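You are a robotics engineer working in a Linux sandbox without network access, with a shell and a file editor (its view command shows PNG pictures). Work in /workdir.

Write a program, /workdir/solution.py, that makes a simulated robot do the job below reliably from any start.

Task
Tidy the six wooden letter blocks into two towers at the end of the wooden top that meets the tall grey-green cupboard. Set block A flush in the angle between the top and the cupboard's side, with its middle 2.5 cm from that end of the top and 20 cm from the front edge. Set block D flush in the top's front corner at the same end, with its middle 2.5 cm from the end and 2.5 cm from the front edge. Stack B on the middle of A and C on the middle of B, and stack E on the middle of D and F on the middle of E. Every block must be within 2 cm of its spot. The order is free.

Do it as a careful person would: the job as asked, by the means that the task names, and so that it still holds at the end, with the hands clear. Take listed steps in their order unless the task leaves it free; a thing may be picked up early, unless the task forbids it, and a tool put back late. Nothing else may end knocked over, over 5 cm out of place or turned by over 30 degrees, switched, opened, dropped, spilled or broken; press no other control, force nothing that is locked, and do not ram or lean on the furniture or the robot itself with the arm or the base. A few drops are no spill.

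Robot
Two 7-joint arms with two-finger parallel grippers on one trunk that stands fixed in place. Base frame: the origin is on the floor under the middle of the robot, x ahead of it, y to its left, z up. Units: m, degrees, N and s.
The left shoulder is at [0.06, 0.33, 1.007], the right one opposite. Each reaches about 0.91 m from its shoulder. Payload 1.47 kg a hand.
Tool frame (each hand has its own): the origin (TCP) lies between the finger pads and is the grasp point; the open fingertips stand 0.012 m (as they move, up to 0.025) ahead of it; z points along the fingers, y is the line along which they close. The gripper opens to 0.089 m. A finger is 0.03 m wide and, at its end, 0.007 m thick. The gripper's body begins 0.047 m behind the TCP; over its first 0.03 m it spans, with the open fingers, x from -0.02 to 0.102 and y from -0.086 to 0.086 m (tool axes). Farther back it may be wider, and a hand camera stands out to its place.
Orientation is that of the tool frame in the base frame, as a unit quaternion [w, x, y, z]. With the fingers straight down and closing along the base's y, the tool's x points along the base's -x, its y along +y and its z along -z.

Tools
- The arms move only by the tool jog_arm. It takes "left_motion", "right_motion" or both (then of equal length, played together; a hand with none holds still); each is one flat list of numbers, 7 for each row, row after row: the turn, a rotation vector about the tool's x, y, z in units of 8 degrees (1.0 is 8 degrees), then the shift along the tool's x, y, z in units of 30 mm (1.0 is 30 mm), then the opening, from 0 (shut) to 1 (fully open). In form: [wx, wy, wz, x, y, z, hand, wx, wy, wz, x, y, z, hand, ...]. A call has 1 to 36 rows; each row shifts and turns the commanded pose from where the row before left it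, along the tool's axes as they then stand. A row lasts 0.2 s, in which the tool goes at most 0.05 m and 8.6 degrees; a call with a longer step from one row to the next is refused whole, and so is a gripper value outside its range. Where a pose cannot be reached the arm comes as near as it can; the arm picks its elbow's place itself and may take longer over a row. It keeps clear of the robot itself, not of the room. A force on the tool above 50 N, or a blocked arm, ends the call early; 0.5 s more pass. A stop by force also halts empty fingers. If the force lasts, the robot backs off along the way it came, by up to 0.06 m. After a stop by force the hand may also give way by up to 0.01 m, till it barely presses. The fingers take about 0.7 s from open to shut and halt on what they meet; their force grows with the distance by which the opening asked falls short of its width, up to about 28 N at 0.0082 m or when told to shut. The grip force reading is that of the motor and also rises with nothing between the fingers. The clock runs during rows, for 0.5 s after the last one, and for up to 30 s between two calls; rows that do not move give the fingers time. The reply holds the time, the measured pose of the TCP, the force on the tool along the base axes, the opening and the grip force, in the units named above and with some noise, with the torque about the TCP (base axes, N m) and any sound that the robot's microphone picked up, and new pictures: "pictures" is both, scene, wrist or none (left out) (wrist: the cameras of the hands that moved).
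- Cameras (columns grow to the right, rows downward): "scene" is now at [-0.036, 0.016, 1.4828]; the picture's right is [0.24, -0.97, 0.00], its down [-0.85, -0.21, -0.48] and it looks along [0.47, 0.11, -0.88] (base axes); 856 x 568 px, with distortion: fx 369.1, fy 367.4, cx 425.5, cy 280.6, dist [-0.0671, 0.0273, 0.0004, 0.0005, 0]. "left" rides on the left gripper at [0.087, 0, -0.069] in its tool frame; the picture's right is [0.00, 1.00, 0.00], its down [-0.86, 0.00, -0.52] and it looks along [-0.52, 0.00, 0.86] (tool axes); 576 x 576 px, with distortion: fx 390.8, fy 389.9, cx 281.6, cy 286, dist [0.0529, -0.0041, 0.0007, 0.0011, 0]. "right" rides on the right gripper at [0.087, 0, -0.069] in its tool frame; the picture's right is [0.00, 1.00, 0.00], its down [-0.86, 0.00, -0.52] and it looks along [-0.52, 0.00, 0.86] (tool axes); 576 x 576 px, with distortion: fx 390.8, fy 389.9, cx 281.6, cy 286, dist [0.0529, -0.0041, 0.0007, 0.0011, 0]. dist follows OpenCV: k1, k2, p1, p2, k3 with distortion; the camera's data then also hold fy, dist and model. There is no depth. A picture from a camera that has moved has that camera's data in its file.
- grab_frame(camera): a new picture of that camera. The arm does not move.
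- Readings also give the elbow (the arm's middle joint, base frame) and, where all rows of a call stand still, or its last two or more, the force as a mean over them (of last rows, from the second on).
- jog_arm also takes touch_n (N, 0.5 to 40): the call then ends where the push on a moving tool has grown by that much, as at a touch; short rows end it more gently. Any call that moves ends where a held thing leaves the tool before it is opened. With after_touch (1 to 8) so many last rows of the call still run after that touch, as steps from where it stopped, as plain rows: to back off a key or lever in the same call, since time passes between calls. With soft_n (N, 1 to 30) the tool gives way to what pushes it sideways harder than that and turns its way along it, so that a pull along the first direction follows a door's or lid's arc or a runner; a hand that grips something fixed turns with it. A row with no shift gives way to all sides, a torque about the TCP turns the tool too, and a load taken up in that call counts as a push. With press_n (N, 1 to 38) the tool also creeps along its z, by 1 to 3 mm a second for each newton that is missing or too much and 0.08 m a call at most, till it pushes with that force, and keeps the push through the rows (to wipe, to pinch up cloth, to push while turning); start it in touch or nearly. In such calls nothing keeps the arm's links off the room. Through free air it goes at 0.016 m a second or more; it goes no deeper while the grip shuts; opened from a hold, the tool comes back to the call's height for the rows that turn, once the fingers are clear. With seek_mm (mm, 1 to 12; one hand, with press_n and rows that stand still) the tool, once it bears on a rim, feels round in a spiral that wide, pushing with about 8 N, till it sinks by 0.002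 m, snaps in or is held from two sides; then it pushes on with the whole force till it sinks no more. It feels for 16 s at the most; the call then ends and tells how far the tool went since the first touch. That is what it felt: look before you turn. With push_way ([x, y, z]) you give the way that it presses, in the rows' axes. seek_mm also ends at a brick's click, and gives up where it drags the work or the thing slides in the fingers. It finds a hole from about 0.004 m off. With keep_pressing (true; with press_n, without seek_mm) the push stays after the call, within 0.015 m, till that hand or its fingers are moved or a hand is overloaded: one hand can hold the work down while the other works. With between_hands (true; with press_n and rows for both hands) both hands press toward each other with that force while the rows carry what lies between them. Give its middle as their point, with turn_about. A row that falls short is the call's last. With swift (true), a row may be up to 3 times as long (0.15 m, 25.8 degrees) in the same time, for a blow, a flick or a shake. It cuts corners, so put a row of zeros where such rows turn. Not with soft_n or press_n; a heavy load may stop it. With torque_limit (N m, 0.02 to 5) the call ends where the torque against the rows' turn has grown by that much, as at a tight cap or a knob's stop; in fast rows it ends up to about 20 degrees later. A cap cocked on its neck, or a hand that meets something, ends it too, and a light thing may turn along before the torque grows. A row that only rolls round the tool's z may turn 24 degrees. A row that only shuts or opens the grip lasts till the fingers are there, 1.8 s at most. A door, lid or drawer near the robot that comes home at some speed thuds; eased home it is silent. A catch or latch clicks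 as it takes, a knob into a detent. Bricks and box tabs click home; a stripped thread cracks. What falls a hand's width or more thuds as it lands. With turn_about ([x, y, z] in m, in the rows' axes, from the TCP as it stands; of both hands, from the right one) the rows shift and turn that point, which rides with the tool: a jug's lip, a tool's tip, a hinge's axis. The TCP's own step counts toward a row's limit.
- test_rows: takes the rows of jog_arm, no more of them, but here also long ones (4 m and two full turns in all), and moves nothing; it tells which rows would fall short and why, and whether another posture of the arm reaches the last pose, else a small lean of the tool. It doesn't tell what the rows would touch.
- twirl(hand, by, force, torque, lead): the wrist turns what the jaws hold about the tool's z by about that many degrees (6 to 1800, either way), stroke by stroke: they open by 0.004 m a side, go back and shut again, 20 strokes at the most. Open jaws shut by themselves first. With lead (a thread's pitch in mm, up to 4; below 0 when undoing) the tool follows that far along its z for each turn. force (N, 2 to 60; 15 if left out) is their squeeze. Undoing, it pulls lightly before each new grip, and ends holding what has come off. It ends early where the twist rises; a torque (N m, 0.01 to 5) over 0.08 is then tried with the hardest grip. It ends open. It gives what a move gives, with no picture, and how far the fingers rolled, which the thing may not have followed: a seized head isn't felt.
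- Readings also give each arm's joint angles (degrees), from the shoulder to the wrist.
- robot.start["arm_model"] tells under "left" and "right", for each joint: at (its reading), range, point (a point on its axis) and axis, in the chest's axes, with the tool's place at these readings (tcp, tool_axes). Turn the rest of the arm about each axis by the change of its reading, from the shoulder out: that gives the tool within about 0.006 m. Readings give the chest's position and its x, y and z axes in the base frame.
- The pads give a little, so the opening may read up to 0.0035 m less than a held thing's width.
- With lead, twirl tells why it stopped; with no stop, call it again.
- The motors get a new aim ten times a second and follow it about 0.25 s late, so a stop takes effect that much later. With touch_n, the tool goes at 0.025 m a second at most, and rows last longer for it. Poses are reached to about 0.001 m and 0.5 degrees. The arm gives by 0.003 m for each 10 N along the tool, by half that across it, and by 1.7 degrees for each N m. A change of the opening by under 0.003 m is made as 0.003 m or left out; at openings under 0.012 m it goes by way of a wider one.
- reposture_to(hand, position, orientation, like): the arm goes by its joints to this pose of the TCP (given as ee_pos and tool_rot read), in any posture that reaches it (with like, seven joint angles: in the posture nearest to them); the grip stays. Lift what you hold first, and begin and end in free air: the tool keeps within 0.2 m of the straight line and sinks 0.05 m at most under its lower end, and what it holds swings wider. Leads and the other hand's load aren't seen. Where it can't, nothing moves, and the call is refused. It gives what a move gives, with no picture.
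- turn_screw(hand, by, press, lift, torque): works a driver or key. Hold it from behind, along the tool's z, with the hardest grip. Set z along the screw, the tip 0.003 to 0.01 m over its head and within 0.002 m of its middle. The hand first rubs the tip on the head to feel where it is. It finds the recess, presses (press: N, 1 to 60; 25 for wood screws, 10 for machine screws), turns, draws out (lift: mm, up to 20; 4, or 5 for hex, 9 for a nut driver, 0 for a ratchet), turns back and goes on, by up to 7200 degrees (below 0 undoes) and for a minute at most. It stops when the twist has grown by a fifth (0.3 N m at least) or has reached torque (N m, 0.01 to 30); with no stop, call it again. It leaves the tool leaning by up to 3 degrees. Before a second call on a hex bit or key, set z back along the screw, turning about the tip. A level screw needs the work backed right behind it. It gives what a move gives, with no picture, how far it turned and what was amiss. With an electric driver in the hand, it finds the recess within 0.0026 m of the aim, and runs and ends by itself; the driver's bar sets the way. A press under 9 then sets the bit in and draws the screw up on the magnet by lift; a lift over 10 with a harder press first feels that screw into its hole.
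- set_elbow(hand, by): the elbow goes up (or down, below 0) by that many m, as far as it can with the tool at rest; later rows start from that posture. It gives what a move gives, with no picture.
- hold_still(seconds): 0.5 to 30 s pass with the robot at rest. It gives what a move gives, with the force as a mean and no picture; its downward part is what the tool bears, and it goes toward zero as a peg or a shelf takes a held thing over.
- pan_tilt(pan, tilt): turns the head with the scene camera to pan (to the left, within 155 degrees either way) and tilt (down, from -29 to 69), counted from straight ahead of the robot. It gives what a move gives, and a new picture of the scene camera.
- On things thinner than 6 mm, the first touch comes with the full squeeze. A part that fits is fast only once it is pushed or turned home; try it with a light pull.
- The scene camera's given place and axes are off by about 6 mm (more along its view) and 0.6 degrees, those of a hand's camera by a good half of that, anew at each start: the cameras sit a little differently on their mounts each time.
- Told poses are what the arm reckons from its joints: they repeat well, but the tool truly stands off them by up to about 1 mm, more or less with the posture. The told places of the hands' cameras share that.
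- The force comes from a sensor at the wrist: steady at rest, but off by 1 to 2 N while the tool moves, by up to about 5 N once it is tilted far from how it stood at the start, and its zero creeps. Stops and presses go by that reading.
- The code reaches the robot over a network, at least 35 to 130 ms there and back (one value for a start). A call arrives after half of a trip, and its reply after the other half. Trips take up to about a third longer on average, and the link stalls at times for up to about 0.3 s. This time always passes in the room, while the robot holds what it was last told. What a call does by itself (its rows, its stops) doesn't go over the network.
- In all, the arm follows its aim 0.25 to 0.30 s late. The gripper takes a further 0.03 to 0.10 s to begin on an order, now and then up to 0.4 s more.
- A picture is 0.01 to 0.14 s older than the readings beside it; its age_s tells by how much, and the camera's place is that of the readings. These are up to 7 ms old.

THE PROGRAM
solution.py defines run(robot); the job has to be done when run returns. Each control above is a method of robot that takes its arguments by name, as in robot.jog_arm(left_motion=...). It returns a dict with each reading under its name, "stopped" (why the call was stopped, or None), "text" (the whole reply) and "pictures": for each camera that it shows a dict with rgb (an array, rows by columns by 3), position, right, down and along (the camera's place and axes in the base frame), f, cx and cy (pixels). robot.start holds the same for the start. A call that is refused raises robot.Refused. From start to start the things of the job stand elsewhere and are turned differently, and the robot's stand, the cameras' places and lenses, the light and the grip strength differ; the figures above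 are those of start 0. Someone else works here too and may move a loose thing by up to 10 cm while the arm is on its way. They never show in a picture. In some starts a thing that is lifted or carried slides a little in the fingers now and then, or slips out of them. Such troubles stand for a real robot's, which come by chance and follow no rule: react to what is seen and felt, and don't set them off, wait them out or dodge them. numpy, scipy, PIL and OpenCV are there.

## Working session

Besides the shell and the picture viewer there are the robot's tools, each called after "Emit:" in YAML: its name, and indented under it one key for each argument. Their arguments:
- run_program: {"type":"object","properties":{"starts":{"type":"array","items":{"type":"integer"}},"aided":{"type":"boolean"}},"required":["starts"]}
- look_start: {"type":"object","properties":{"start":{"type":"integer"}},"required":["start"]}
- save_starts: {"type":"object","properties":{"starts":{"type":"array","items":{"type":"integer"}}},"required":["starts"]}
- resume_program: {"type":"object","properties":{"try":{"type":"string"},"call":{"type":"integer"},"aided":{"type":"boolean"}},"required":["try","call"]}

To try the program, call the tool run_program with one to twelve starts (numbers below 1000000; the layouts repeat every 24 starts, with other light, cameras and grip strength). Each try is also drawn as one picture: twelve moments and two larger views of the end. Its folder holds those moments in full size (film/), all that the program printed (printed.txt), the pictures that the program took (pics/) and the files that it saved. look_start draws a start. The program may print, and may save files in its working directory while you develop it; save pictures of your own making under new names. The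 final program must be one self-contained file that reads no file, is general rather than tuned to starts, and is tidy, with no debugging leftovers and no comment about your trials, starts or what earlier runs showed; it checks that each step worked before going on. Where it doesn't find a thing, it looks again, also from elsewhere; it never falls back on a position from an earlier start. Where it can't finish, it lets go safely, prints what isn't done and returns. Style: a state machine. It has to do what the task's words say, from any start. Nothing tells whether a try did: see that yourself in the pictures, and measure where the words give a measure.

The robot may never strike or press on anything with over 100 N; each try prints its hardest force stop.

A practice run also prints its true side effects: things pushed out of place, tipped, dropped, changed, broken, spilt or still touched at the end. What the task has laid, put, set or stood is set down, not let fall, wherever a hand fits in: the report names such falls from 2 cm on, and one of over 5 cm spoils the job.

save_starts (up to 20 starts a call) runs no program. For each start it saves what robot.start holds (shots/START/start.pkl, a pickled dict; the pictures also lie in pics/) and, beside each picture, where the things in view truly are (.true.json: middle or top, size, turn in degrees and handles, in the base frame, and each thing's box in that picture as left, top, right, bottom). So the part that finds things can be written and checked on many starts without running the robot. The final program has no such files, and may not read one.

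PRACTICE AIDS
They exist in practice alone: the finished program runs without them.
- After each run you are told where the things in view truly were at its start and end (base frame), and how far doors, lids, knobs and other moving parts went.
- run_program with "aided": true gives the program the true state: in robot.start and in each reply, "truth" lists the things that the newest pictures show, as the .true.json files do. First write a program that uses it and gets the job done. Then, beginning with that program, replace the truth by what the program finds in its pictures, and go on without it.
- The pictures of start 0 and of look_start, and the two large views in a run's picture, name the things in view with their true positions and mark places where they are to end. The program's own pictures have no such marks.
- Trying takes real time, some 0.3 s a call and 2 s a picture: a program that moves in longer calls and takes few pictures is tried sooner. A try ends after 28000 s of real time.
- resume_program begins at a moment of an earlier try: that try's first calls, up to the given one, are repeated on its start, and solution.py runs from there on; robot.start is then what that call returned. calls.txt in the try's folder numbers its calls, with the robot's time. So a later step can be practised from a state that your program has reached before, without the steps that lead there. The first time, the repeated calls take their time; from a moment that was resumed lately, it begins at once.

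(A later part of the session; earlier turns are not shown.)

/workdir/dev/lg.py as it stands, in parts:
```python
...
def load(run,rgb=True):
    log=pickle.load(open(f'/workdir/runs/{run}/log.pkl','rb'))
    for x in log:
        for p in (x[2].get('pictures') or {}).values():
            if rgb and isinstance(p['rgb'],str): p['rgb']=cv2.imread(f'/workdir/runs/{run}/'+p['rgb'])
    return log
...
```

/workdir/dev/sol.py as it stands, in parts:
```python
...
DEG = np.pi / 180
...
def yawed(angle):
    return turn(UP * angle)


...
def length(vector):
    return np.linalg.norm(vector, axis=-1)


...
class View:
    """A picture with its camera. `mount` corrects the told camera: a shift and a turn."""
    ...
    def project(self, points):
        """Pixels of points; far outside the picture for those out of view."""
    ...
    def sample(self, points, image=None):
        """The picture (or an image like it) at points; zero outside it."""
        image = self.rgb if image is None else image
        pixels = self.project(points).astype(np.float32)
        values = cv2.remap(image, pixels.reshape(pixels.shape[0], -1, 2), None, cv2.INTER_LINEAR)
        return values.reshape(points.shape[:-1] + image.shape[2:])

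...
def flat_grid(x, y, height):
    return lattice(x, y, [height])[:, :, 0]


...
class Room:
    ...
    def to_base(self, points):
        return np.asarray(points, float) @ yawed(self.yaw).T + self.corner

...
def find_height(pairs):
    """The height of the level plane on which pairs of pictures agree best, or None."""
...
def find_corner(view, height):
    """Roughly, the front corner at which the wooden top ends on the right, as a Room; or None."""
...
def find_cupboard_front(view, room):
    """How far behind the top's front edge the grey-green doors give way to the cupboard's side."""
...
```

View /tmp/a.png

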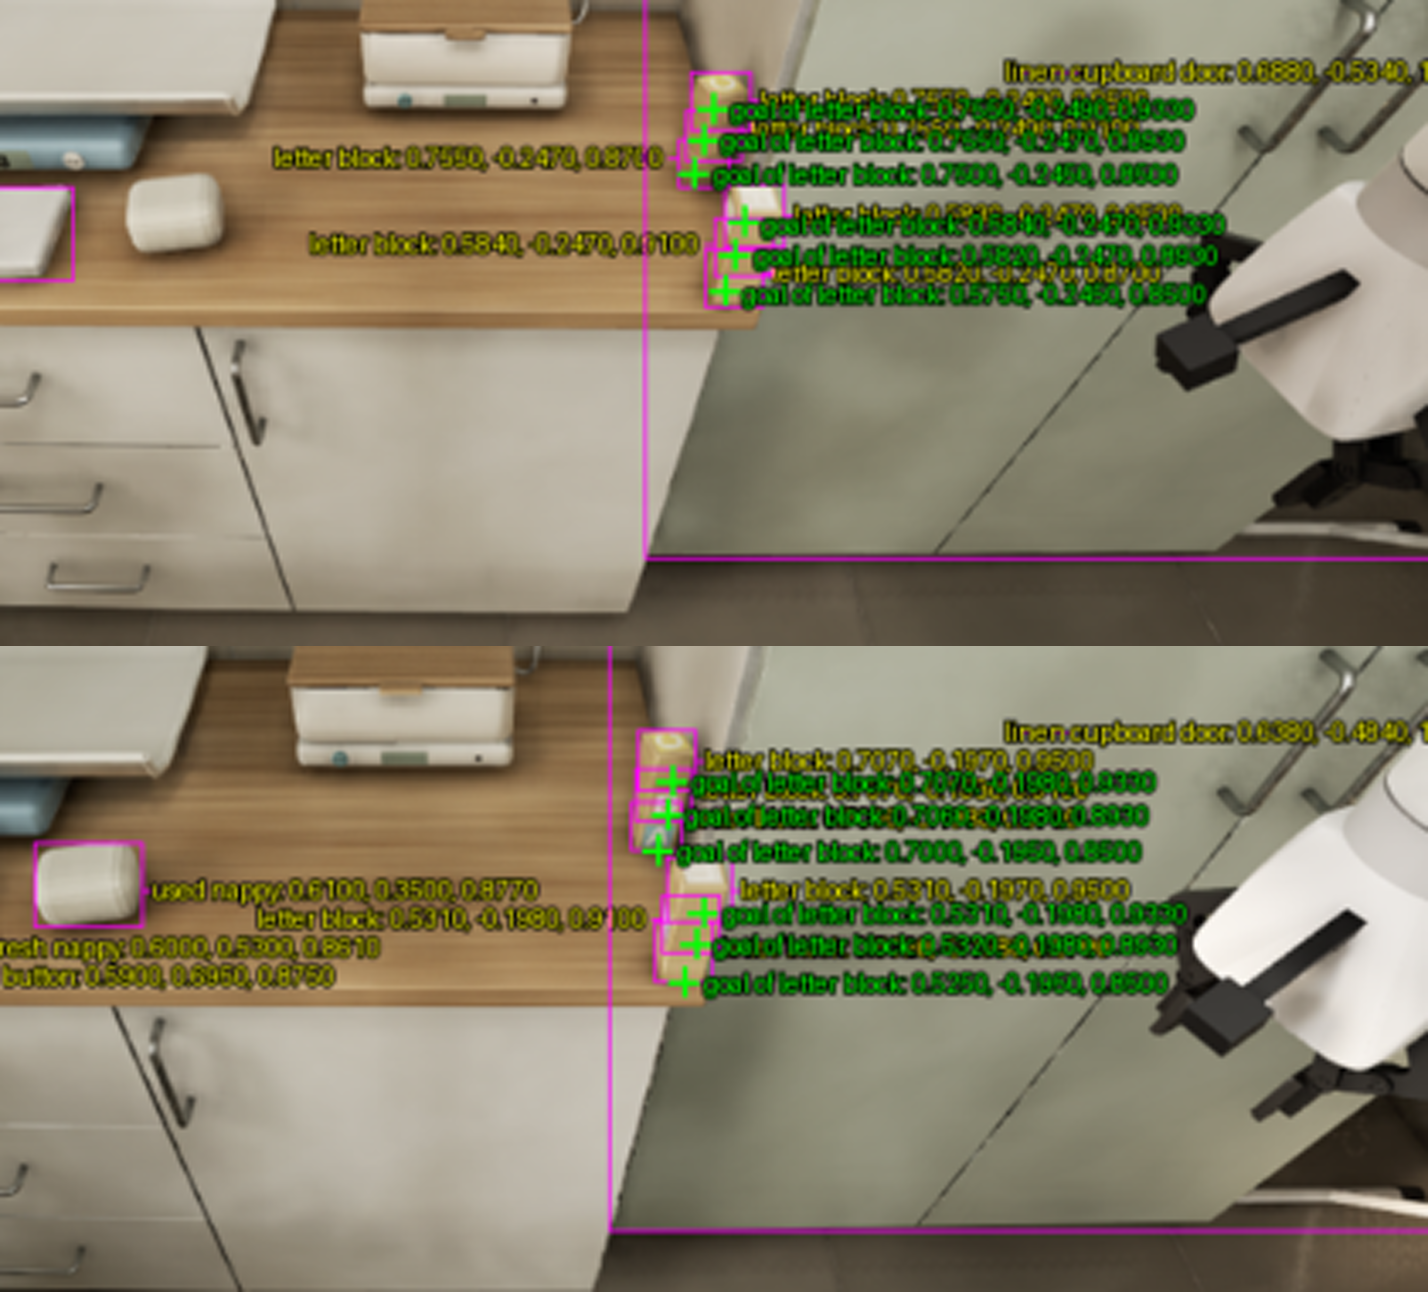

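Emit:
run_program:
  starts: [500020,73133,912006,4327,268088,31689,640810,8891,155532,777613,20414,399999]
  aided: false

```text
start 500020: the program ran to its end; ended at 286 s after 115 calls; force stops 0; side effects: none; picture: runs/028_start500020/film.png
truly, at the start (base frame, m): letter block middle [0.562, 0.304, 0.87], turned 83.0 degrees; letter block middle [0.55, 0.115, 0.87], turned 90.0 degrees; letter block middle [0.43, 0.115, 0.87], turned 90.0 degrees; letter block middle [0.43, 0.295, 0.87], turned 90.0 degrees; letter block middle [0.567, 0.214, 0.87], turned 37.0 degrees; letter block middle [0.44, 0.205, 0.87], turned 90.0 degrees; used nappy middle [0.46, 0.4, 0.877]; baby scale tare button middle [0.544, 0.53, 0.877], slid to -0.0 (shut 0.0, open 0.002); fresh nappy middle [0.45, 0.58, 0.861]; linen cupboard door middle [0.488, -0.434, 1.07], turned to 0.0 degrees (shut 0.0, open 100.0); baby scale middle [0.705, 0.62, 0.901], turned -90.0 degrees; bath thermometer power button middle [0.44, 0.745, 0.875], slid to -0.0 (shut 0.0, open 0.002); wipes warmer power button middle [0.661, 0.18, 0.87], slid to -0.0 (shut 0.0, open 0.002); bath thermometer middle [0.44, 0.786, 0.862], turned 90.0 degrees; wipes warmer lid middle [0.739, 0.11, 0.959], turned to -0.0 degrees (shut 0.0, open 105.0)
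truly, at the end (base frame, m): letter block middle [0.557, -0.149, 0.87], turned -90.0 degrees; letter block middle [0.557, -0.148, 0.91], turned 0.0 degrees; letter block middle [0.556, -0.149, 0.95], turned 0.0 degrees; letter block middle [0.383, -0.148, 0.87], turned 0.0 degrees; letter block middle [0.382, -0.148, 0.91], turned 0.0 degrees; letter block middle [0.383, -0.149, 0.95], turned 90.0 degrees; linen cupboard door middle [0.488, -0.434, 1.07], turned to 0.0 degrees (shut 0.0, open 100.0); used nappy middle [0.46, 0.4, 0.877]; fresh nappy middle [0.45, 0.58, 0.861]; baby scale tare button middle [0.544, 0.53, 0.877], slid to -0.0 (shut 0.0, open 0.002); folded bath towel middle [0.674, -0.332, 1.032], turned -90.0 degrees; bath thermometer middle [0.44, 0.786, 0.862], turned 90.0 degrees; folded bath towel middle [0.677, -0.329, 0.97], turned -90.0 degrees; folded bath towel middle [0.677, -0.333, 0.908], turned -91.0 degrees
truly, parts that move: baby scale tare button slides from 0 (shut) to 2 (open) mm: -0 at the start, -0 to -0 on the way, -0 at the end; linen cupboard door turns from 0 (shut) to 100 (open) degrees: 0 at the start, 0 to 0 on the way, 0 at the end; bath thermometer power button slides from 0 (shut) to 2 (open) mm: -0 at the start, -0 to -0 on the way, -0 at the end; wipes warmer power button slides from 0 (shut) to 2 (open) mm: -0 at the start, -0 to -0 on the way, -0 at the end; wipes warmer lid turns from 0 (shut) to 105 (open) degrees: -0 at the start, -0 to -0 on the way, -0 at the end; top care drawer slides from 0 (shut) to 376 (open) mm: 0 at the start, 0 to 0 on the way, 0 at the end; cleaning cupboard door turns from 0 (shut) to 100 (open) degrees: 0 at the start, 0 to 0 on the way, 0 at the end
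Both towers stand.

start 73133: the program ran to its end; ended at 461 s after 189 calls; force stops 0; side effects: none; picture: runs/028_start73133/film.png
truly, at the start (base frame, m): letter block middle [0.612, 0.288, 0.87], turned -88.0 degrees; letter block middle [0.598, 0.124, 0.87], turned 105.0 degrees; letter block middle [0.477, 0.124, 0.87], turned 167.0 degrees; letter block middle [0.48, 0.29, 0.87], turned 90.0 degrees; letter block middle [0.61, 0.2, 0.87], turned 90.0 degrees; letter block middle [0.497, 0.218, 0.87], turned 172.0 degrees; used nappy middle [0.51, 0.4, 0.877]; wipes warmer power button middle [0.711, 0.18, 0.87], slid to -0.0 (shut 0.0, open 0.002); baby scale tare button middle [0.594, 0.53, 0.877], slid to -0.0 (shut 0.0, open 0.002); fresh nappy middle [0.5, 0.58, 0.861]; wipes warmer lid middle [0.789, 0.11, 0.959], turned to -0.0 degrees (shut 0.0, open 105.0)
truly, at the end (base frame, m): letter block middle [0.606, -0.145, 0.87], turned 90.0 degrees; letter block middle [0.606, -0.146, 0.91], turned 90.0 degrees; letter block middle [0.606, -0.145, 0.95], turned -90.0 degrees; letter block middle [0.43, -0.149, 0.87], turned 0.0 degrees; letter block middle [0.43, -0.149, 0.91], turned 0.0 degrees; letter block middle [0.431, -0.147, 0.95], turned -180.0 degrees; linen cupboard door middle [0.538, -0.434, 1.07], turned to 0.0 degrees (shut 0.0, open 100.0); used nappy middle [0.51, 0.4, 0.877]; fresh nappy middle [0.5, 0.58, 0.861]; baby scale tare button middle [0.594, 0.53, 0.877], slid to -0.0 (shut 0.0, open 0.002)
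truly, parts that move: wipes warmer power button slides from 0 (shut) to 2 (open) mm: -0 at the start, -0 to -0 on the way, -0 at the end; baby scale tare button slides from 0 (shut) to 2 (open) mm: -0 at the start, -0 to -0 on the way, -0 at the end; wipes warmer lid turns from 0 (shut) to 105 (open) degrees: -0 at the start, -0 to -0 on the way, -0 at the end; bath thermometer power button slides from 0 (shut) to 2 (open) mm: -0 at the start, -0 to -0 on the way, -0 at the end; linen cupboard door turns from 0 (shut) to 100 (open) degrees: 0 at the start, 0 to 0 on the way, 0 at the end; cleaning cupboard door turns from 0 (shut) to 100 (open) degrees: 0 at the start, 0 to 0 on the way, 0 at the end
Block F slipped out of the fingers.
Both towers stand.

start 912006: the program ran to its end; ended at 316 s after 131 calls; force stops 0; side effects: none; picture: runs/028_start912006/film.png
truly, at the start (base frame, m): letter block middle [0.6, 0.204, 0.87], turned 90.0 degrees; letter block middle [0.6, 0.024, 0.87], turned 90.0 degrees; letter block middle [0.475, 0.006, 0.87], turned -146.0 degrees; letter block middle [0.48, 0.204, 0.87], turned 90.0 degrees; letter block middle [0.619, 0.106, 0.87], turned -62.0 degrees; letter block middle [0.497, 0.123, 0.87], turned -169.0 degrees; bath thermometer power button middle [0.49, 0.695, 0.875], slid to -0.0 (shut 0.0, open 0.002); bath thermometer middle [0.49, 0.736, 0.862], turned 90.0 degrees; fresh nappy middle [0.5, 0.53, 0.861]; baby scale tare button middle [0.594, 0.48, 0.877], slid to -0.0 (shut 0.0, open 0.002); used nappy middle [0.51, 0.35, 0.877]; linen cupboard door middle [0.538, -0.484, 1.07], turned to 0.0 degrees (shut 0.0, open 100.0); wipes warmer power button middle [0.711, 0.13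, 0.87], slid to -0.0 (shut 0.0, open 0.002); wipes warmer lid middle [0.789, 0.06, 0.959], turned to -0.0 degrees (shut 0.0, open 105.0)
truly, at the end (base frame, m): letter block middle [0.606, -0.199, 0.87], turned 0.0 degrees; letter block middle [0.606, -0.199, 0.91], turned 89.0 degrees; letter block middle [0.607, -0.198, 0.95], turned 180.0 degrees; letter block middle [0.43, -0.199, 0.87], turned 90.0 degrees; letter block middle [0.431, -0.199, 0.91], turned -90.0 degrees; letter block middle [0.432, -0.2, 0.95], turned 180.0 degrees; linen cupboard door middle [0.538, -0.484, 1.07], turned to 0.0 degrees (shut 0.0, open 100.0); fresh nappy middle [0.5, 0.53, 0.861]; used nappy middle [0.51, 0.35, 0.877]; baby scale tare button middle [0.594, 0.48, 0.877], slid to -0.0 (shut 0.0, open 0.002); bath thermometer middle [0.49, 0.736, 0.862], turned 90.0 degrees
truly, parts that move: bath thermometer power button slides from 0 (shut) to 2 (open) mm: -0 at the start, -0 to -0 on the way, -0 at the end; baby scale tare button slides from 0 (shut) to 2 (open) mm: -0 at the start, -0 to -0 on the way, -0 at the end; linen cupboard door turns from 0 (shut) to 100 (open) degrees: 0 at the start, 0 to 0 on the way, 0 at the end; wipes warmer power button slides from 0 (shut) to 2 (open) mm: -0 at the start, -0 to -0 on the way, -0 at the end; wipes warmer lid turns from 0 (shut) to 105 (open) degrees: -0 at the start, -0 to -0 on the way, -0 at the end; cleaning cupboard door turns from 0 (shut) to 100 (open) degrees: 0 at the start, 0 to 0 on the way, 0 at the end
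Block A slipped out of the fingers.
Both towers stand.

start 4327: the program ran to its end; ended at 259 s after 110 calls; force stops 0; side effects: none; picture: runs/028_start4327/film.png
truly, at the start (base frame, m): letter block middle [0.6, 0.24, 0.87], turned 90.0 degrees; letter block middle [0.6, 0.06, 0.87], turned 90.0 degrees; letter block middle [0.48, 0.06, 0.87], turned 90.0 degrees; letter block middle [0.48, 0.24, 0.87], turned 90.0 degrees; letter block middle [0.593, 0.157, 0.87], turned 54.0 degrees; letter block middle [0.504, 0.169, 0.87], turned -41.0 degrees; used nappy middle [0.51, 0.35, 0.877]; baby scale tare button middle [0.594, 0.48, 0.877], slid to -0.0 (shut 0.0, open 0.002); fresh nappy middle [0.5, 0.53, 0.861]; wipes warmer power button middle [0.711, 0.13, 0.87], slid to -0.0 (shut 0.0, open 0.002); linen cupboard door middle [0.538, -0.484, 1.07], turned to 0.0 degrees (shut 0.0, open 100.0); wipes warmer lid middle [0.789, 0.06, 0.959], turned to -0.0 degrees (shut 0.0, open 105.0)
truly, at the end (base frame, m): letter block middle [0.605, -0.2, 0.87], turned -90.0 degrees; letter block middle [0.605, -0.199, 0.91], turned 90.0 degrees; letter block middle [0.605, -0.198, 0.95], turned -180.0 degrees; letter block middle [0.429, -0.198, 0.87], turned 0.0 degrees; letter block middle [0.43, -0.199, 0.91], turned 0.0 degrees; letter block middle [0.431, -0.2, 0.95], turned -90.0 degrees; linen cupboard door middle [0.538, -0.484, 1.07], turned to 0.0 degrees (shut 0.0, open 100.0); fresh nappy middle [0.5, 0.53, 0.861]; used nappy middle [0.51, 0.35, 0.877]; baby scale tare button middle [0.594, 0.48, 0.877], slid to -0.0 (shut 0.0, open 0.002); bath thermometer middle [0.49, 0.736, 0.862], turned 90.0 degrees
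truly, parts that move: baby scale tare button slides from 0 (shut) to 2 (open) mm: -0 at the start, -0 to -0 on the way, -0 at the end; wipes warmer power button slides from 0 (shut) to 2 (open) mm: -0 at the start, -0 to -0 on the way, -0 at the end; linen cupboard door turns from 0 (shut) to 100 (open) degrees: 0 at the start, 0 to 0 on the way, 0 at the end; wipes warmer lid turns from 0 (shut) to 105 (open) degrees: -0 at the start, -0 to -0 on the way, -0 at the end; bath thermometer power button slides from 0 (shut) to 2 (open) mm: -0 at the start, -0 to -0 on the way, -0 at the end; cleaning cupboard door turns from 0 (shut) to 100 (open) degrees: 0 at the start, 0 to 0 on the way, 0 at the end; top care drawer slides from 0 (shut) to 376 (open) mm: 0 at the start, 0 to 0 on the way, 0 at the end
Both towers stand.

start 268088: the program ran to its end; ended at 256 s after 114 calls; force stops 0; side effects: none; picture: runs/028_start268088/film.png
truly, at the start (base frame, m): letter block middle [0.659, 0.135, 0.87], turned -94.0 degrees; letter block middle [0.662, -0.041, 0.87], turned -6.0 degrees; letter block middle [0.531, -0.022, 0.87], turned 162.0 degrees; letter block middle [0.53, 0.146, 0.87], turned 90.0 degrees; letter block middle [0.668, 0.058, 0.87], turned 169.0 degrees; letter block middle [0.548, 0.047, 0.87], turned 100.0 degrees; used nappy middle [0.56, 0.3, 0.877]; linen cupboard door middle [0.588, -0.534, 1.07], turned to 0.0 degrees (shut 0.0, open 100.0); fresh nappy middle [0.55, 0.48, 0.861]; baby scale tare button middle [0.644, 0.43, 0.877], slid to -0.0 (shut 0.0, open 0.002); wipes warmer power button middle [0.761, 0.08, 0.87], slid to -0.0 (shut 0.0, open 0.002)
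truly, at the end (base frame, m): letter block middle [0.655, -0.249, 0.87], turned 180.0 degrees; letter block middle [0.656, -0.249, 0.91], turned -90.0 degrees; letter block middle [0.655, -0.248, 0.95], turned -180.0 degrees; letter block middle [0.481, -0.247, 0.87], turned 90.0 degrees; letter block middle [0.481, -0.247, 0.91], turned 90.0 degrees; letter block middle [0.481, -0.247, 0.95], turned 90.0 degrees; linen cupboard door middle [0.588, -0.534, 1.07], turned to 0.0 degrees (shut 0.0, open 100.0); fresh nappy middle [0.55, 0.48, 0.861]; used nappy middle [0.56, 0.3, 0.877]; bath thermometer power button middle [0.54, 0.645, 0.875], slid to -0.0 (shut 0.0, open 0.002); bath thermometer middle [0.54, 0.686, 0.862], turned 90.0 degrees; baby scale tare button middle [0.644, 0.43, 0.877], slid to -0.0 (shut 0.0, open 0.002)
truly, parts that move: linen cupboard door turns from 0 (shut) to 100 (open) degrees: 0 at the start, 0 to 0 on the way, 0 at the end; baby scale tare button slides from 0 (shut) to 2 (open) mm: -0 at the start, -0 to -0 on the way, -0 at the end; wipes warmer power button slides from 0 (shut) to 2 (open) mm: -0 at the start, -0 to -0 on the way, -0 at the end; bath thermometer power button slides from 0 (shut) to 2 (open) mm: -0 at the start, -0 to -0 on the way, -0 at the end; wipes warmer lid turns from 0 (shut) to 105 (open) degrees: -0 at the start, -0 to -0 on the way, -0 at the end; cleaning cupboard door turns from 0 (shut) to 100 (open) degrees: 0 at the start, 0 to 0 on the way, 0 at the end
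Both towers stand.

start 31689: the program ran to its end; ended at 323 s after 131 calls; force stops 0; side effects: none; picture: runs/028_start31689/film.png
truly, at the start (base frame, m): letter block middle [0.6, 0.307, 0.87], turned 90.0 degrees; letter block middle [0.6, 0.127, 0.87], turned 90.0 degrees; letter block middle [0.48, 0.127, 0.87], turned 90.0 degrees; letter block middle [0.48, 0.307, 0.87], turned 90.0 degrees; letter block middle [0.61, 0.217, 0.87], turned 90.0 degrees; letter block middle [0.504, 0.235, 0.87], turned 154.0 degrees; used nappy middle [0.51, 0.4, 0.877]; wipes warmer lid middle [0.789, 0.11, 0.959], turned to -0.0 degrees (shut 0.0, open 105.0); wipes warmer power button middle [0.711, 0.18, 0.87], slid to -0.0 (shut 0.0, open 0.002); wipes warmer middle [0.787, 0.11, 0.901], turned -90.0 degrees; baby scale tare button middle [0.594, 0.53, 0.877], slid to -0.0 (shut 0.0, open 0.002); fresh nappy middle [0.5, 0.58, 0.861]; linen cupboard door middle [0.538, -0.434, 1.07], turned to 0.0 degrees (shut 0.0, open 100.0)
truly, at the end (base frame, m): letter block middle [0.606, -0.147, 0.87], turned 90.0 degrees; letter block middle [0.607, -0.147, 0.91], turned 90.0 degrees; letter block middle [0.609, -0.148, 0.95], turned 180.0 degrees; letter block middle [0.431, -0.149, 0.87], turned -1.0 degrees; letter block middle [0.43, -0.15, 0.91], turned 90.0 degrees; letter block middle [0.431, -0.151, 0.95], turned 90.0 degrees; linen cupboard door middle [0.538, -0.434, 1.07], turned to 0.0 degrees (shut 0.0, open 100.0); used nappy middle [0.51, 0.4, 0.877]; fresh nappy middle [0.5, 0.58, 0.861]; baby scale tare button middle [0.594, 0.53, 0.877], slid to -0.0 (shut 0.0, open 0.002)
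truly, parts that move: wipes warmer lid turns from 0 (shut) to 105 (open) degrees: -0 at the start, -0 to -0 on the way, -0 at the end; wipes warmer power button slides from 0 (shut) to 2 (open) mm: -0 at the start, -0 to -0 on the way, -0 at the end; baby scale tare button slides from 0 (shut) to 2 (open) mm: -0 at the start, -0 to -0 on the way, -0 at the end; linen cupboard door turns from 0 (shut) to 100 (open) degrees: 0 at the start, 0 to 0 on the way, 0 at the end; bath thermometer power button slides from 0 (shut) to 2 (open) mm: -0 at the start, -0 to -0 on the way, -0 at the end; top care drawer slides from 0 (shut) to 376 (open) mm: 0 at the start, 0 to 0 on the way, 0 at the end; cleaning cupboard door turns from 0 (shut) to 100 (open) degrees: 0 at the start, 0 to 0 on the way, 0 at the end
Both towers stand.

start 640810: the program ran to its end; ended at 258 s after 109 calls; force stops 0; side effects: none; picture: runs/028_start640810/film.png
truly, at the start (base frame, m): letter block middle [0.605, 0.177, 0.87], turned -86.0 degrees; letter block middle [0.6, 0.014, 0.87], turned 90.0 degrees; letter block middle [0.48, 0.014, 0.87], turned 90.0 degrees; letter block middle [0.48, 0.194, 0.87], turned 90.0 degrees; letter block middle [0.605, 0.093, 0.87], turned 50.0 degrees; letter block middle [0.507, 0.095, 0.87], turned -129.0 degrees; used nappy middle [0.51, 0.35, 0.877]; baby scale tare button middle [0.594, 0.48, 0.877], slid to -0.0 (shut 0.0, open 0.002); fresh nappy middle [0.5, 0.53, 0.861]; wipes warmer power button middle [0.711, 0.13, 0.87], slid to -0.0 (shut 0.0, open 0.002); linen cupboard door middle [0.538, -0.484, 1.07], turned to 0.0 degrees (shut 0.0, open 100.0)
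truly, at the end (base frame, m): letter block middle [0.606, -0.2, 0.87], turned 90.0 degrees; letter block middle [0.607, -0.206, 0.91], turned 90.0 degrees; letter block middle [0.607, -0.207, 0.95], turned 90.0 degrees; letter block middle [0.431, -0.198, 0.87], turned 90.0 degrees; letter block middle [0.432, -0.197, 0.91], turned 0.0 degrees; letter block middle [0.433, -0.196, 0.95], turned 180.0 degrees; linen cupboard door middle [0.538, -0.484, 1.07], turned to 0.0 degrees (shut 0.0, open 100.0); fresh nappy middle [0.5, 0.53, 0.861]; used nappy middle [0.51, 0.35, 0.877]; baby scale tare button middle [0.594, 0.48, 0.877], slid to -0.0 (shut 0.0, open 0.002); bath thermometer middle [0.49, 0.736, 0.862], turned 90.0 degrees
truly, parts that move: baby scale tare button slides from 0 (shut) to 2 (open) mm: -0 at the start, -0 to -0 on the way, -0 at the end; wipes warmer power button slides from 0 (shut) to 2 (open) mm: -0 at the start, -0 to -0 on the way, -0 at the end; linen cupboard door turns from 0 (shut) to 100 (open) degrees: 0 at the start, 0 to 0 on the way, 0 at the end; bath thermometer power button slides from 0 (shut) to 2 (open) mm: -0 at the start, -0 to -0 on the way, -0 at the end; wipes warmer lid turns from 0 (shut) to 105 (open) degrees: -0 at the start, -0 to -0 on the way, -0 at the end; cleaning cupboard door turns from 0 (shut) to 100 (open) degrees: 0 at the start, 0 to 0 on the way, 0 at the end
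Both towers stand.

start 8891: the program ran to its end; ended at 748 s after 272 calls; force stops 0; side effects: none; picture: runs/028_start8891/film.png
truly, at the start (base frame, m): letter block middle [0.6, 0.18, 0.87], turned 90.0 degrees; letter block middle [0.6, 0.0, 0.87], turned 90.0 degrees; letter block middle [0.48, 0.0, 0.87], turned 90.0 degrees; letter block middle [0.48, 0.18, 0.87], turned 90.0 degrees; letter block middle [0.59, 0.086, 0.87], turned 149.0 degrees; letter block middle [0.497, 0.077, 0.87], turned -114.0 degrees; bath thermometer power button middle [0.49, 0.695, 0.875], slid to -0.0 (shut 0.0, open 0.002); bath thermometer middle [0.49, 0.736, 0.862], turned 90.0 degrees; fresh nappy middle [0.5, 0.53, 0.861]; baby scale tare button middle [0.594, 0.48, 0.877], slid to -0.0 (shut 0.0, open 0.002); linen cupboard door middle [0.538, -0.484, 1.07], turned to 0.0 degrees (shut 0.0, open 100.0); used nappy middle [0.51, 0.35, 0.877]
truly, at the end (base frame, m): letter block middle [0.608, -0.2, 0.87], turned -94.0 degrees; letter block middle [0.608, -0.199, 0.91], turned 87.0 degrees; letter block middle [0.609, -0.197, 0.95], turned 90.0 degrees; letter block middle [0.431, -0.197, 0.87], turned 90.0 degrees; letter block middle [0.432, -0.198, 0.91], turned 180.0 degrees; letter block middle [0.433, -0.198, 0.95], turned -90.0 degrees; linen cupboard door middle [0.538, -0.484, 1.07], turned to 0.0 degrees (shut 0.0, open 100.0); fresh nappy middle [0.5, 0.53, 0.861]; used nappy middle [0.51, 0.35, 0.877]; baby scale tare button middle [0.594, 0.48, 0.877], slid to -0.0 (shut 0.0, open 0.002); bath thermometer middle [0.49, 0.736, 0.862], turned 90.0 degrees
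truly, parts that move: bath thermometer power button slides from 0 (shut) to 2 (open) mm: -0 at the start, -0 to -0 on the way, -0 at the end; baby scale tare button slides from 0 (shut) to 2 (open) mm: -0 at the start, -0 to -0 on the way, -0 at the end; linen cupboard door turns from 0 (shut) to 100 (open) degrees: 0 at the start, 0 to 0 on the way, 0 at the end; wipes warmer power button slides from 0 (shut) to 2 (open) mm: -0 at the start, -0 to -0 on the way, -0 at the end; wipes warmer lid turns from 0 (shut) to 105 (open) degrees: -0 at the start, -0 to -0 on the way, -0 at the end; cleaning cupboard door turns from 0 (shut) to 100 (open) degrees: 0 at the start, 0 to 0 on the way, 0 at the end
Block C slipped out of the fingers.
Block C slipped out of the fingers.
Block D slipped out of the fingers.
Both towers stand.

start 155532: the program ran to its end; ended at 517 s after 206 calls; force stops 0; side effects: none; picture: runs/028_start155532/film.png
truly, at the start (base frame, m): letter block middle [0.55, 0.282, 0.87], turned 90.0 degrees; letter block middle [0.55, 0.102, 0.87], turned 90.0 degrees; letter block middle [0.416, 0.1, 0.87], turned 178.0 degrees; letter block middle [0.43, 0.282, 0.87], turned 90.0 degrees; letter block middle [0.573, 0.18, 0.87], turned 142.0 degrees; letter block middle [0.44, 0.192, 0.87], turned 90.0 degrees; used nappy middle [0.46, 0.4, 0.877]; baby scale tare button middle [0.544, 0.53, 0.877], slid to -0.0 (shut 0.0, open 0.002); fresh nappy middle [0.45, 0.58, 0.861]; wipes warmer power button middle [0.661, 0.18, 0.87], slid to -0.0 (shut 0.0, open 0.002); linen cupboard door middle [0.488, -0.434, 1.07], turned to 0.0 degrees (shut 0.0, open 100.0); wipes warmer lid middle [0.739, 0.11, 0.959], turned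 to -0.0 degrees (shut 0.0, open 105.0); baby scale middle [0.705, 0.62, 0.901], turned -90.0 degrees
truly, at the end (base frame, m): letter block middle [0.556, -0.149, 0.87], turned -90.0 degrees; letter block middle [0.557, -0.149, 0.91], turned 90.0 degrees; letter block middle [0.557, -0.15, 0.95], turned -90.0 degrees; letter block middle [0.381, -0.149, 0.87], turned 90.0 degrees; letter block middle [0.381, -0.149, 0.91], turned 90.0 degrees; letter block middle [0.381, -0.149, 0.95], turned 0.0 degrees; linen cupboard door middle [0.488, -0.434, 1.07], turned to 0.0 degrees (shut 0.0, open 100.0); used nappy middle [0.46, 0.4, 0.877]; fresh nappy middle [0.45, 0.58, 0.861]; baby scale tare button middle [0.544, 0.53, 0.877], slid to -0.0 (shut 0.0, open 0.002); folded bath towel middle [0.674, -0.332, 1.032], turned -90.0 degrees; bath thermometer middle [0.44, 0.786, 0.862], turned 90.0 degrees; folded bath towel middle [0.677, -0.329, 0.97], turned -90.0 degrees; folded bath towel middle [0.677, -0.333, 0.908], turned -91.0 degrees
truly, parts that move: baby scale tare button slides from 0 (shut) to 2 (open) mm: -0 at the start, -0 to -0 on the way, -0 at the end; wipes warmer power button slides from 0 (shut) to 2 (open) mm: -0 at the start, -0 to -0 on the way, -0 at the end; linen cupboard door turns from 0 (shut) to 100 (open) degrees: 0 at the start, 0 to 0 on the way, 0 at the end; wipes warmer lid turns from 0 (shut) to 105 (open) degrees: -0 at the start, -0 to -0 on the way, -0 at the end; bath thermometer power button slides from 0 (shut) to 2 (open) mm: -0 at the start, -0 to -0 on the way, -0 at the end; cleaning cupboard door turns from 0 (shut) to 100 (open) degrees: 0 at the start, 0 to 0 on the way, 0 at the end
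Block D slipped out of the fingers.
Block F slipped out of the fingers.
Both towers stand.

start 777613: the program ran to its end; ended at 283 s after 115 calls; force stops 0; side effects: none; picture: runs/028_start777613/film.png
truly, at the start (base frame, m): letter block middle [0.55, 0.26, 0.87], turned 90.0 degrees; letter block middle [0.567, 0.068, 0.87], turned 47.0 degrees; letter block middle [0.43, 0.08, 0.87], turned 90.0 degrees; letter block middle [0.43, 0.26, 0.87], turned 90.0 degrees; letter block middle [0.56, 0.17, 0.87], turned 90.0 degrees; letter block middle [0.45, 0.175, 0.87], turned 5.0 degrees; linen cupboard door middle [0.488, -0.434, 1.07], turned to 0.0 degrees (shut 0.0, open 100.0); used nappy middle [0.46, 0.4, 0.877]; wipes warmer lid middle [0.739, 0.11, 0.959], turned to -0.0 degrees (shut 0.0, open 105.0); wipes warmer power button middle [0.661, 0.18, 0.87], slid to -0.0 (shut 0.0, open 0.002)
truly, at the end (base frame, m): letter block middle [0.557, -0.148, 0.87], turned 0.0 degrees; letter block middle [0.557, -0.147, 0.91], turned 0.0 degrees; letter block middle [0.557, -0.147, 0.95], turned -180.0 degrees; letter block middle [0.383, -0.15, 0.87], turned 90.0 degrees; letter block middle [0.384, -0.155, 0.91], turned 90.0 degrees; letter block middle [0.384, -0.155, 0.95], turned 0.0 degrees; linen cupboard door middle [0.488, -0.434, 1.07], turned to 0.0 degrees (shut 0.0, open 100.0); used nappy middle [0.46, 0.4, 0.877]; fresh nappy middle [0.45, 0.58, 0.861]; baby scale tare button middle [0.544, 0.53, 0.877], slid to -0.0 (shut 0.0, open 0.002); bath thermometer middle [0.44, 0.786, 0.862], turned 90.0 degrees
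truly, parts that move: linen cupboard door turns from 0 (shut) to 100 (open) degrees: 0 at the start, 0 to 0 on the way, 0 at the end; wipes warmer lid turns from 0 (shut) to 105 (open) degrees: -0 at the start, -0 to -0 on the way, -0 at the end; wipes warmer power button slides from 0 (shut) to 2 (open) mm: -0 at the start, -0 to -0 on the way, -0 at the end; baby scale tare button slides from 0 (shut) to 2 (open) mm: -0 at the start, -0 to -0 on the way, -0 at the end; bath thermometer power button slides from 0 (shut) to 2 (open) mm: -0 at the start, -0 to -0 on the way, -0 at the end; cleaning cupboard door turns from 0 (shut) to 100 (open) degrees: 0 at the start, 0 to 0 on the way, 0 at the end
Both towers stand.

start 20414: the program ran to its end; ended at 303 s after 129 calls; force stops 0; side effects: none; picture: runs/028_start20414/film.png
truly, at the start (base frame, m): letter block middle [0.55, 0.238, 0.87], turned 90.0 degrees; letter block middle [0.533, 0.068, 0.87], turned 83.0 degrees; letter block middle [0.43, 0.058, 0.87], turned 90.0 degrees; letter block middle [0.43, 0.238, 0.87], turned 90.0 degrees; letter block middle [0.56, 0.148, 0.87], turned 90.0 degrees; letter block middle [0.431, 0.134, 0.87], turned 6.0 degrees; used nappy middle [0.46, 0.4, 0.877]; baby scale tare button middle [0.544, 0.53, 0.877], slid to -0.0 (shut 0.0, open 0.002); fresh nappy middle [0.45, 0.58, 0.861]; wipes warmer power button middle [0.661, 0.18, 0.87], slid to -0.0 (shut 0.0, open 0.002); linen cupboard door middle [0.488, -0.434, 1.07], turned to 0.0 degrees (shut 0.0, open 100.0); wipes warmer lid middle [0.739, 0.11, 0.959], turned to -0.0 degrees (shut 0.0, open 105.0)
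truly, at the end (base frame, m): letter block middle [0.556, -0.147, 0.87], turned -90.0 degrees; letter block middle [0.556, -0.146, 0.91], turned 90.0 degrees; letter block middle [0.557, -0.146, 0.95], turned 90.0 degrees; letter block middle [0.381, -0.149, 0.87], turned 90.0 degrees; letter block middle [0.381, -0.15, 0.91], turned 90.0 degrees; letter block middle [0.381, -0.15, 0.95], turned 0.0 degrees; linen cupboard door middle [0.488, -0.434, 1.07], turned to 0.0 degrees (shut 0.0, open 100.0); used nappy middle [0.46, 0.4, 0.877]; fresh nappy middle [0.45, 0.58, 0.861]; baby scale tare button middle [0.544, 0.53, 0.877], slid to -0.0 (shut 0.0, open 0.002); folded bath towel middle [0.674, -0.332, 1.032], turned -90.0 degrees; bath thermometer middle [0.44, 0.786, 0.862], turned 90.0 degrees; folded bath towel middle [0.677, -0.329, 0.97], turned -89.0 degrees; folded bath towel middle [0.677, -0.333, 0.908], turned -91.0 degrees
truly, parts that move: baby scale tare button slides from 0 (shut) to 2 (open) mm: -0 at the start, -0 to -0 on the way, -0 at the end; wipes warmer power button slides from 0 (shut) to 2 (open) mm: -0 at the start, -0 to -0 on the way, -0 at the end; linen cupboard door turns from 0 (shut) to 100 (open) degrees: 0 at the start, 0 to 0 on the way, 0 at the end; wipes warmer lid turns from 0 (shut) to 105 (open) degrees: -0 at the start, -0 to -0 on the way, -0 at the end; bath thermometer power button slides from 0 (shut) to 2 (open) mm: -0 at the start, -0 to -0 on the way, -0 at the end; cleaning cupboard door turns from 0 (shut) to 100 (open) degrees: 0 at the start, 0 to 0 on the way, 0 at the end
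Block A slipped out of the fingers.
Both towers stand.

start 399999: the program ran to its end; ended at 167 s after 68 calls; force stops 0; side effects: none; picture: runs/028_start399999/film.png
truly, at the start (base frame, m): letter block middle [0.569, 0.24, 0.87], turned -89.0 degrees; letter block middle [0.55, 0.056, 0.87], turned 90.0 degrees; letter block middle [0.43, 0.056, 0.87], turned 90.0 degrees; letter block middle [0.43, 0.236, 0.87], turned 90.0 degrees; letter block middle [0.552, 0.135, 0.87], turned 159.0 degrees; letter block middle [0.448, 0.137, 0.87], turned -94.0 degrees; used nappy middle [0.46, 0.35, 0.877]; wipes warmer lid middle [0.739, 0.06, 0.959], turned to -0.0 degrees (shut 0.0, open 105.0); wipes warmer power button middle [0.661, 0.13, 0.87], slid to -0.0 (shut 0.0, open 0.002); wipes warmer middle [0.737, 0.06, 0.901], turned -90.0 degrees; baby scale tare button middle [0.544, 0.48, 0.877], slid to -0.0 (shut 0.0, open 0.002); fresh nappy middle [0.45, 0.53, 0.861]; linen cupboard door middle [0.488, -0.484, 1.07], turned to 0.0 degrees (shut 0.0, open 100.0)
truly, at the end (base frame, m): letter block middle [0.569, 0.24, 0.87], turned -89.0 degrees; letter block middle [0.55, 0.056, 0.87], turned 90.0 degrees; letter block middle [0.43, 0.056, 0.87], turned 90.0 degrees; letter block middle [0.43, 0.236, 0.87], turned 90.0 degrees; letter block middle [0.552, 0.135, 0.87], turned 159.0 degrees; letter block middle [0.448, 0.137, 0.87], turned -94.0 degrees; linen cupboard door middle [0.488, -0.484, 1.07], turned to 0.0 degrees (shut 0.0, open 100.0); fresh nappy middle [0.45, 0.53, 0.861]; used nappy middle [0.46, 0.35, 0.877]; baby scale tare button middle [0.544, 0.48, 0.877], slid to -0.0 (shut 0.0, open 0.002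); bath thermometer middle [0.44, 0.736, 0.862], turned 90.0 degrees
truly, parts that move: wipes warmer lid turns from 0 (shut) to 105 (open) degrees: -0 at the start, -0 to -0 on the way, -0 at the end; wipes warmer power button slides from 0 (shut) to 2 (open) mm: -0 at the start, -0 to -0 on the way, -0 at the end; baby scale tare button slides from 0 (shut) to 2 (open) mm: -0 at the start, -0 to -0 on the way, -0 at the end; linen cupboard door turns from 0 (shut) to 100 (open) degrees: 0 at the start, 0 to 0 on the way, 0 at the end; bath thermometer power button slides from 0 (shut) to 2 (open) mm: -0 at the start, -0 to -0 on the way, -0 at the end
Not done: block A, because the top and the blocks could not be measured.
Not done: block B, because the top and the blocks could not be measured.
Not done: block C, because the top and the blocks could not be measured.
Not done: block D, because the top and the blocks could not be measured.
Not done: block E, because the top and the blocks could not be measured.
Not done: block F, because the top and the blocks could not be measured.
```

```bash
cd /workdir; ls runs/028_start399999/pics | grep png | tr '\n' ' '; cat runs/028_start399999/pics/000_right.json | tr -d ' \n'; echo; cat > /tmp/m.py <<'E'
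import cv2,glob,numpy as np,sys
fs=sorted(glob.glob('/workdir/runs/028_start399999/pics/*.png'))
ims=[]
for f in fs:
    im=cv2.resize(cv2.imread(f),(230,230),interpolation=cv2.INTER_AREA); cv2.putText(im,f.split('/')[-1][:5],(2,14),0,.5,(0,255,255),2); ims.append(im)
while len(ims)%7: ims.append(np.zeros_like(ims[0]))
cv2.imwrite('/tmp/a.png',np.vstack([np.hstack(ims[i:i+7]) for i in range(0,len(ims),7)]))
E
python3 /tmp/m.py
```

```text
000_left.png 000_right.png 000_scene.png 002_left.png 004_right.png 011_scene.png 012_scene.png 017_left.png 020_left.png 023_left.png 026_left.png 029_left.png 031_left.png 041_right.png 050_left.png 053_left.png 055_left.png 058_left.png 060_left.png 063_left.png 065_left.png 073_left.png 075_left.png 078_left.png 080_left.png 083_left.png 085_left.png {"position":[0.3028,-0.0459,1.1532],"right":[0.004,1.0,0.0026],"down":[0.8548,-0.0048,0.5189],"along":[0.5189,0.0002,-0.8548],"f":390.8,"cx":281.6,"cy":286.0,"fy":389.9,"dist":[0.0529,-0.0041,0.0007,0.0011,0],"model":"radial","age_s":0.031}
```

View /tmp/a.png

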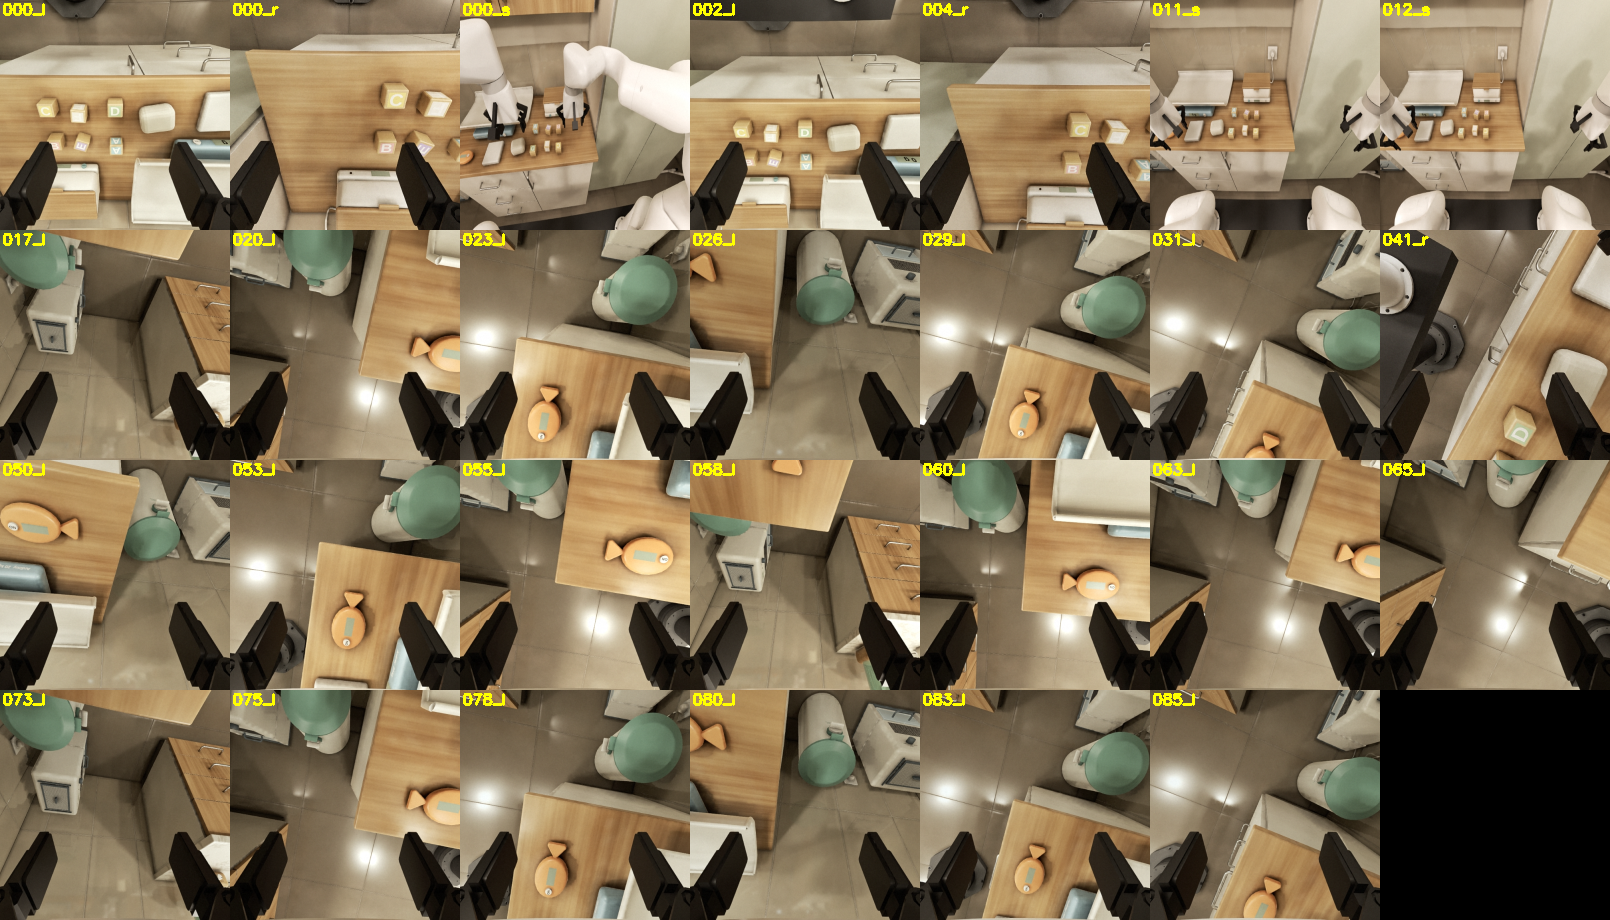

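```bash
cd /workdir; cat > dev/pc.py <<'E'
"""views from the pics folder of any run"""
import sys,glob,json,os; sys.path.insert(0,'/workdir/dev')
from sol import *
np.set_printoptions(precision=3, suppress=True, linewidth=200)
def view(png):
    p=json.load(open(png[:-4]+'.json'))
    p={k:(np.array(v) if isinstance(v,list) else v) for k,v in p.items()}
    p['rgb']=cv2.imread(png)[...,::-1]
    return View(png[:-4].split('_')[-1],p,np.zeros(6))
STANDS={}
def overview(run):
    fs=sorted(glob.glob(f'{run}/pics/*_scene.png'))
    return view(fs[-1]) if len(fs)>1 else None
E
cat > dev/t24.py <<'E'
from pc import *
run='/workdir/runs/028_start399999'
v=overview(run)
h=find_height([(view(f'{run}/pics/000_left.png'),view(f'{run}/pics/002_left.png')),(view(f'{run}/pics/000_right.png'),view(f'{run}/pics/004_right.png'))])
r=find_corner(v,h); print(h,r.corner,r.yaw/DEG,find_cupboard_front(v,r))
im=v.rgb[...,::-1].astype(np.uint8).copy()
w=cv2.cvtColor(np.clip(v.warmth*200,0,255).astype(np.uint8),cv2.COLOR_GRAY2BGR)
for I in (im,w):
    pts=v.project(r.to_base([[.36,0,0],[0,0,0],[0,.14,0]])).astype(np.int32); cv2.polylines(I,[pts],False,(0,0,255),1)
cv2.imwrite('/tmp/a.png',np.hstack([im[60:450,:650],w[60:450,:650]]))
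E
OMP_NUM_THREADS=1 python3 dev/t24.py; ls runs | wc -l
```

```text
0.8460000000000003 [0.345 0.603 0.846] 3.0 0.11000000000000018
119
```

View /tmp/a.png

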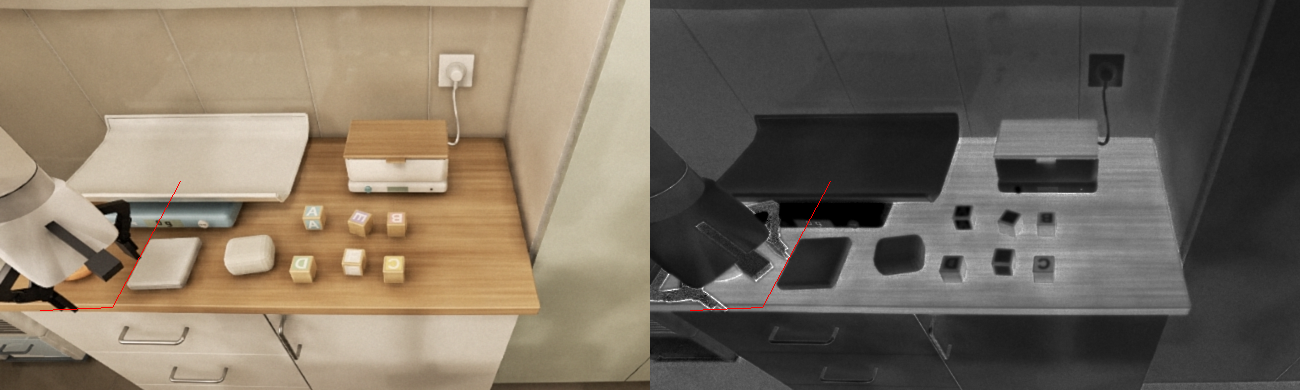

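```bash
cd /workdir; ls shots | wc -l; cat > dev/t25.py <<'E'
from pc import *
import re
def scores(view,height,mode):
    step=.004; out=[]
    for yaw in np.arange(-15, 16, 3) * DEG:
        grid = flat_grid(np.arange(0.1, 1.1, step), np.arange(-0.7, 0.8, step), height) @ yawed(yaw).T
        warmth = view.sample(grid, view.warmth)
        across = np.repeat([[-1 / 4], [1 / 4]], 4, axis=0)
        front = cv2.filter2D(warmth, -1, across * np.full((1, 90), 1 / 90), anchor=(0, 4))
        end = cv2.filter2D(warmth, -1, across.T * np.full((35, 1), 1 / 35), anchor=(4, 0))
        beyond = cv2.filter2D(warmth, -1, across * np.full((1, 30), 1 / 30), anchor=(29, 4))
        if mode==0: s=np.sqrt(np.maximum(front, 0) * np.maximum(end, 0))
        else:
            if mode>=2: beyond=ndimage.maximum_filter1d(beyond,11,axis=0)
            f=front-np.maximum(beyond,0)
            if mode==3:
                inside=ndimage.minimum_filter1d(cv2.filter2D(warmth,-1,across.T*np.full((7,1),1/7),anchor=(4,0)),21,axis=0,origin=-10)
                end=inside
            s=np.sqrt(np.maximum(f, 0) * np.maximum(end, 0))
        out.append((s,grid))
    return np.array([o[0] for o in out]),np.array([o[1] for o in out])
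runs=[r for r in sorted(glob.glob('/workdir/runs/*')) if glob.glob(r+'/pics/*_scene.png')]
res={m:[] for m in range(4)}
for r in runs:
    fs=sorted(glob.glob(r+'/pics/*_scene.png'))
    if len(fs)<3: continue
    v=view(fs[2])
    for m in res:
        s,g=scores(v,.848,m); p=g.reshape(-1,3); s=s.ravel()
        near=(p[:,1]<0.0)&(p[:,1]>-.32)&(p[:,0]<.62)&(p[:,0]>.3)
        best=p[near][s[near].argmax()]; far=length(p-best)>.06
        res[m].append((s[near].max(),s[far].max(),*best[:2],*p[far][s[far].argmax()][:2],os.path.basename(r)))
for m,R in res.items():
    R=sorted(R,key=lambda x:x[0]/x[1]); print('mode',m,len(R),'min true',round(min(x[0] for x in R),3),'max false',round(max(x[1] for x in R),3),'ratios',np.percentile([x[0]/x[1] for x in R],[0,5,25,50]))
    for x in R[:3]: print('  ',np.array(x[:6]),x[6])
E
OMP_NUM_THREADS=1 python3 dev/t25.py
```

```text
24
mode 0 98 min true 0.283 max false 0.326 ratios [0.952 1.062 1.216 1.341]
   [ 0.307  0.322  0.352 -0.228  0.36   0.612] 027_start112
   [ 0.311  0.319  0.336 -0.212  0.345  0.603] 028_start399999
   [ 0.312  0.302  0.348 -0.216  0.358  0.592] 026_start111
mode 1 98 min true 0.282 max false 0.273 ratios [1.128 1.244 1.387 1.492]
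   [ 0.304  0.27   0.352 -0.228  0.367  0.606] 027_start112
   [ 0.31   0.263  0.348 -0.216  0.362  0.592] 026_start111
   [ 0.307  0.26   0.336 -0.212  0.345  0.603] 028_start399999
mode 2 98 min true 0.279 max false 0.251 ratios [1.271 1.374 1.516 1.702]
   [ 0.319  0.251  0.488 -0.228  0.56   0.608] 021_start41
   [ 0.281  0.221  0.54  -0.276  0.616  0.552] 014_start3
   [ 0.3    0.227  0.5   -0.224  0.576  0.604] 018_start23
mode 3 98 min true 0.256 max false 0.266 ratios [1.143 1.331 1.522 1.777]
   [ 0.304  0.266  0.488 -0.224  0.564  0.608] 021_start41
   [ 0.269  0.224  0.54  -0.272  0.616  0.552] 014_start3
   [ 0.3    0.24   0.5   -0.224  0.576  0.604] 018_start23
```

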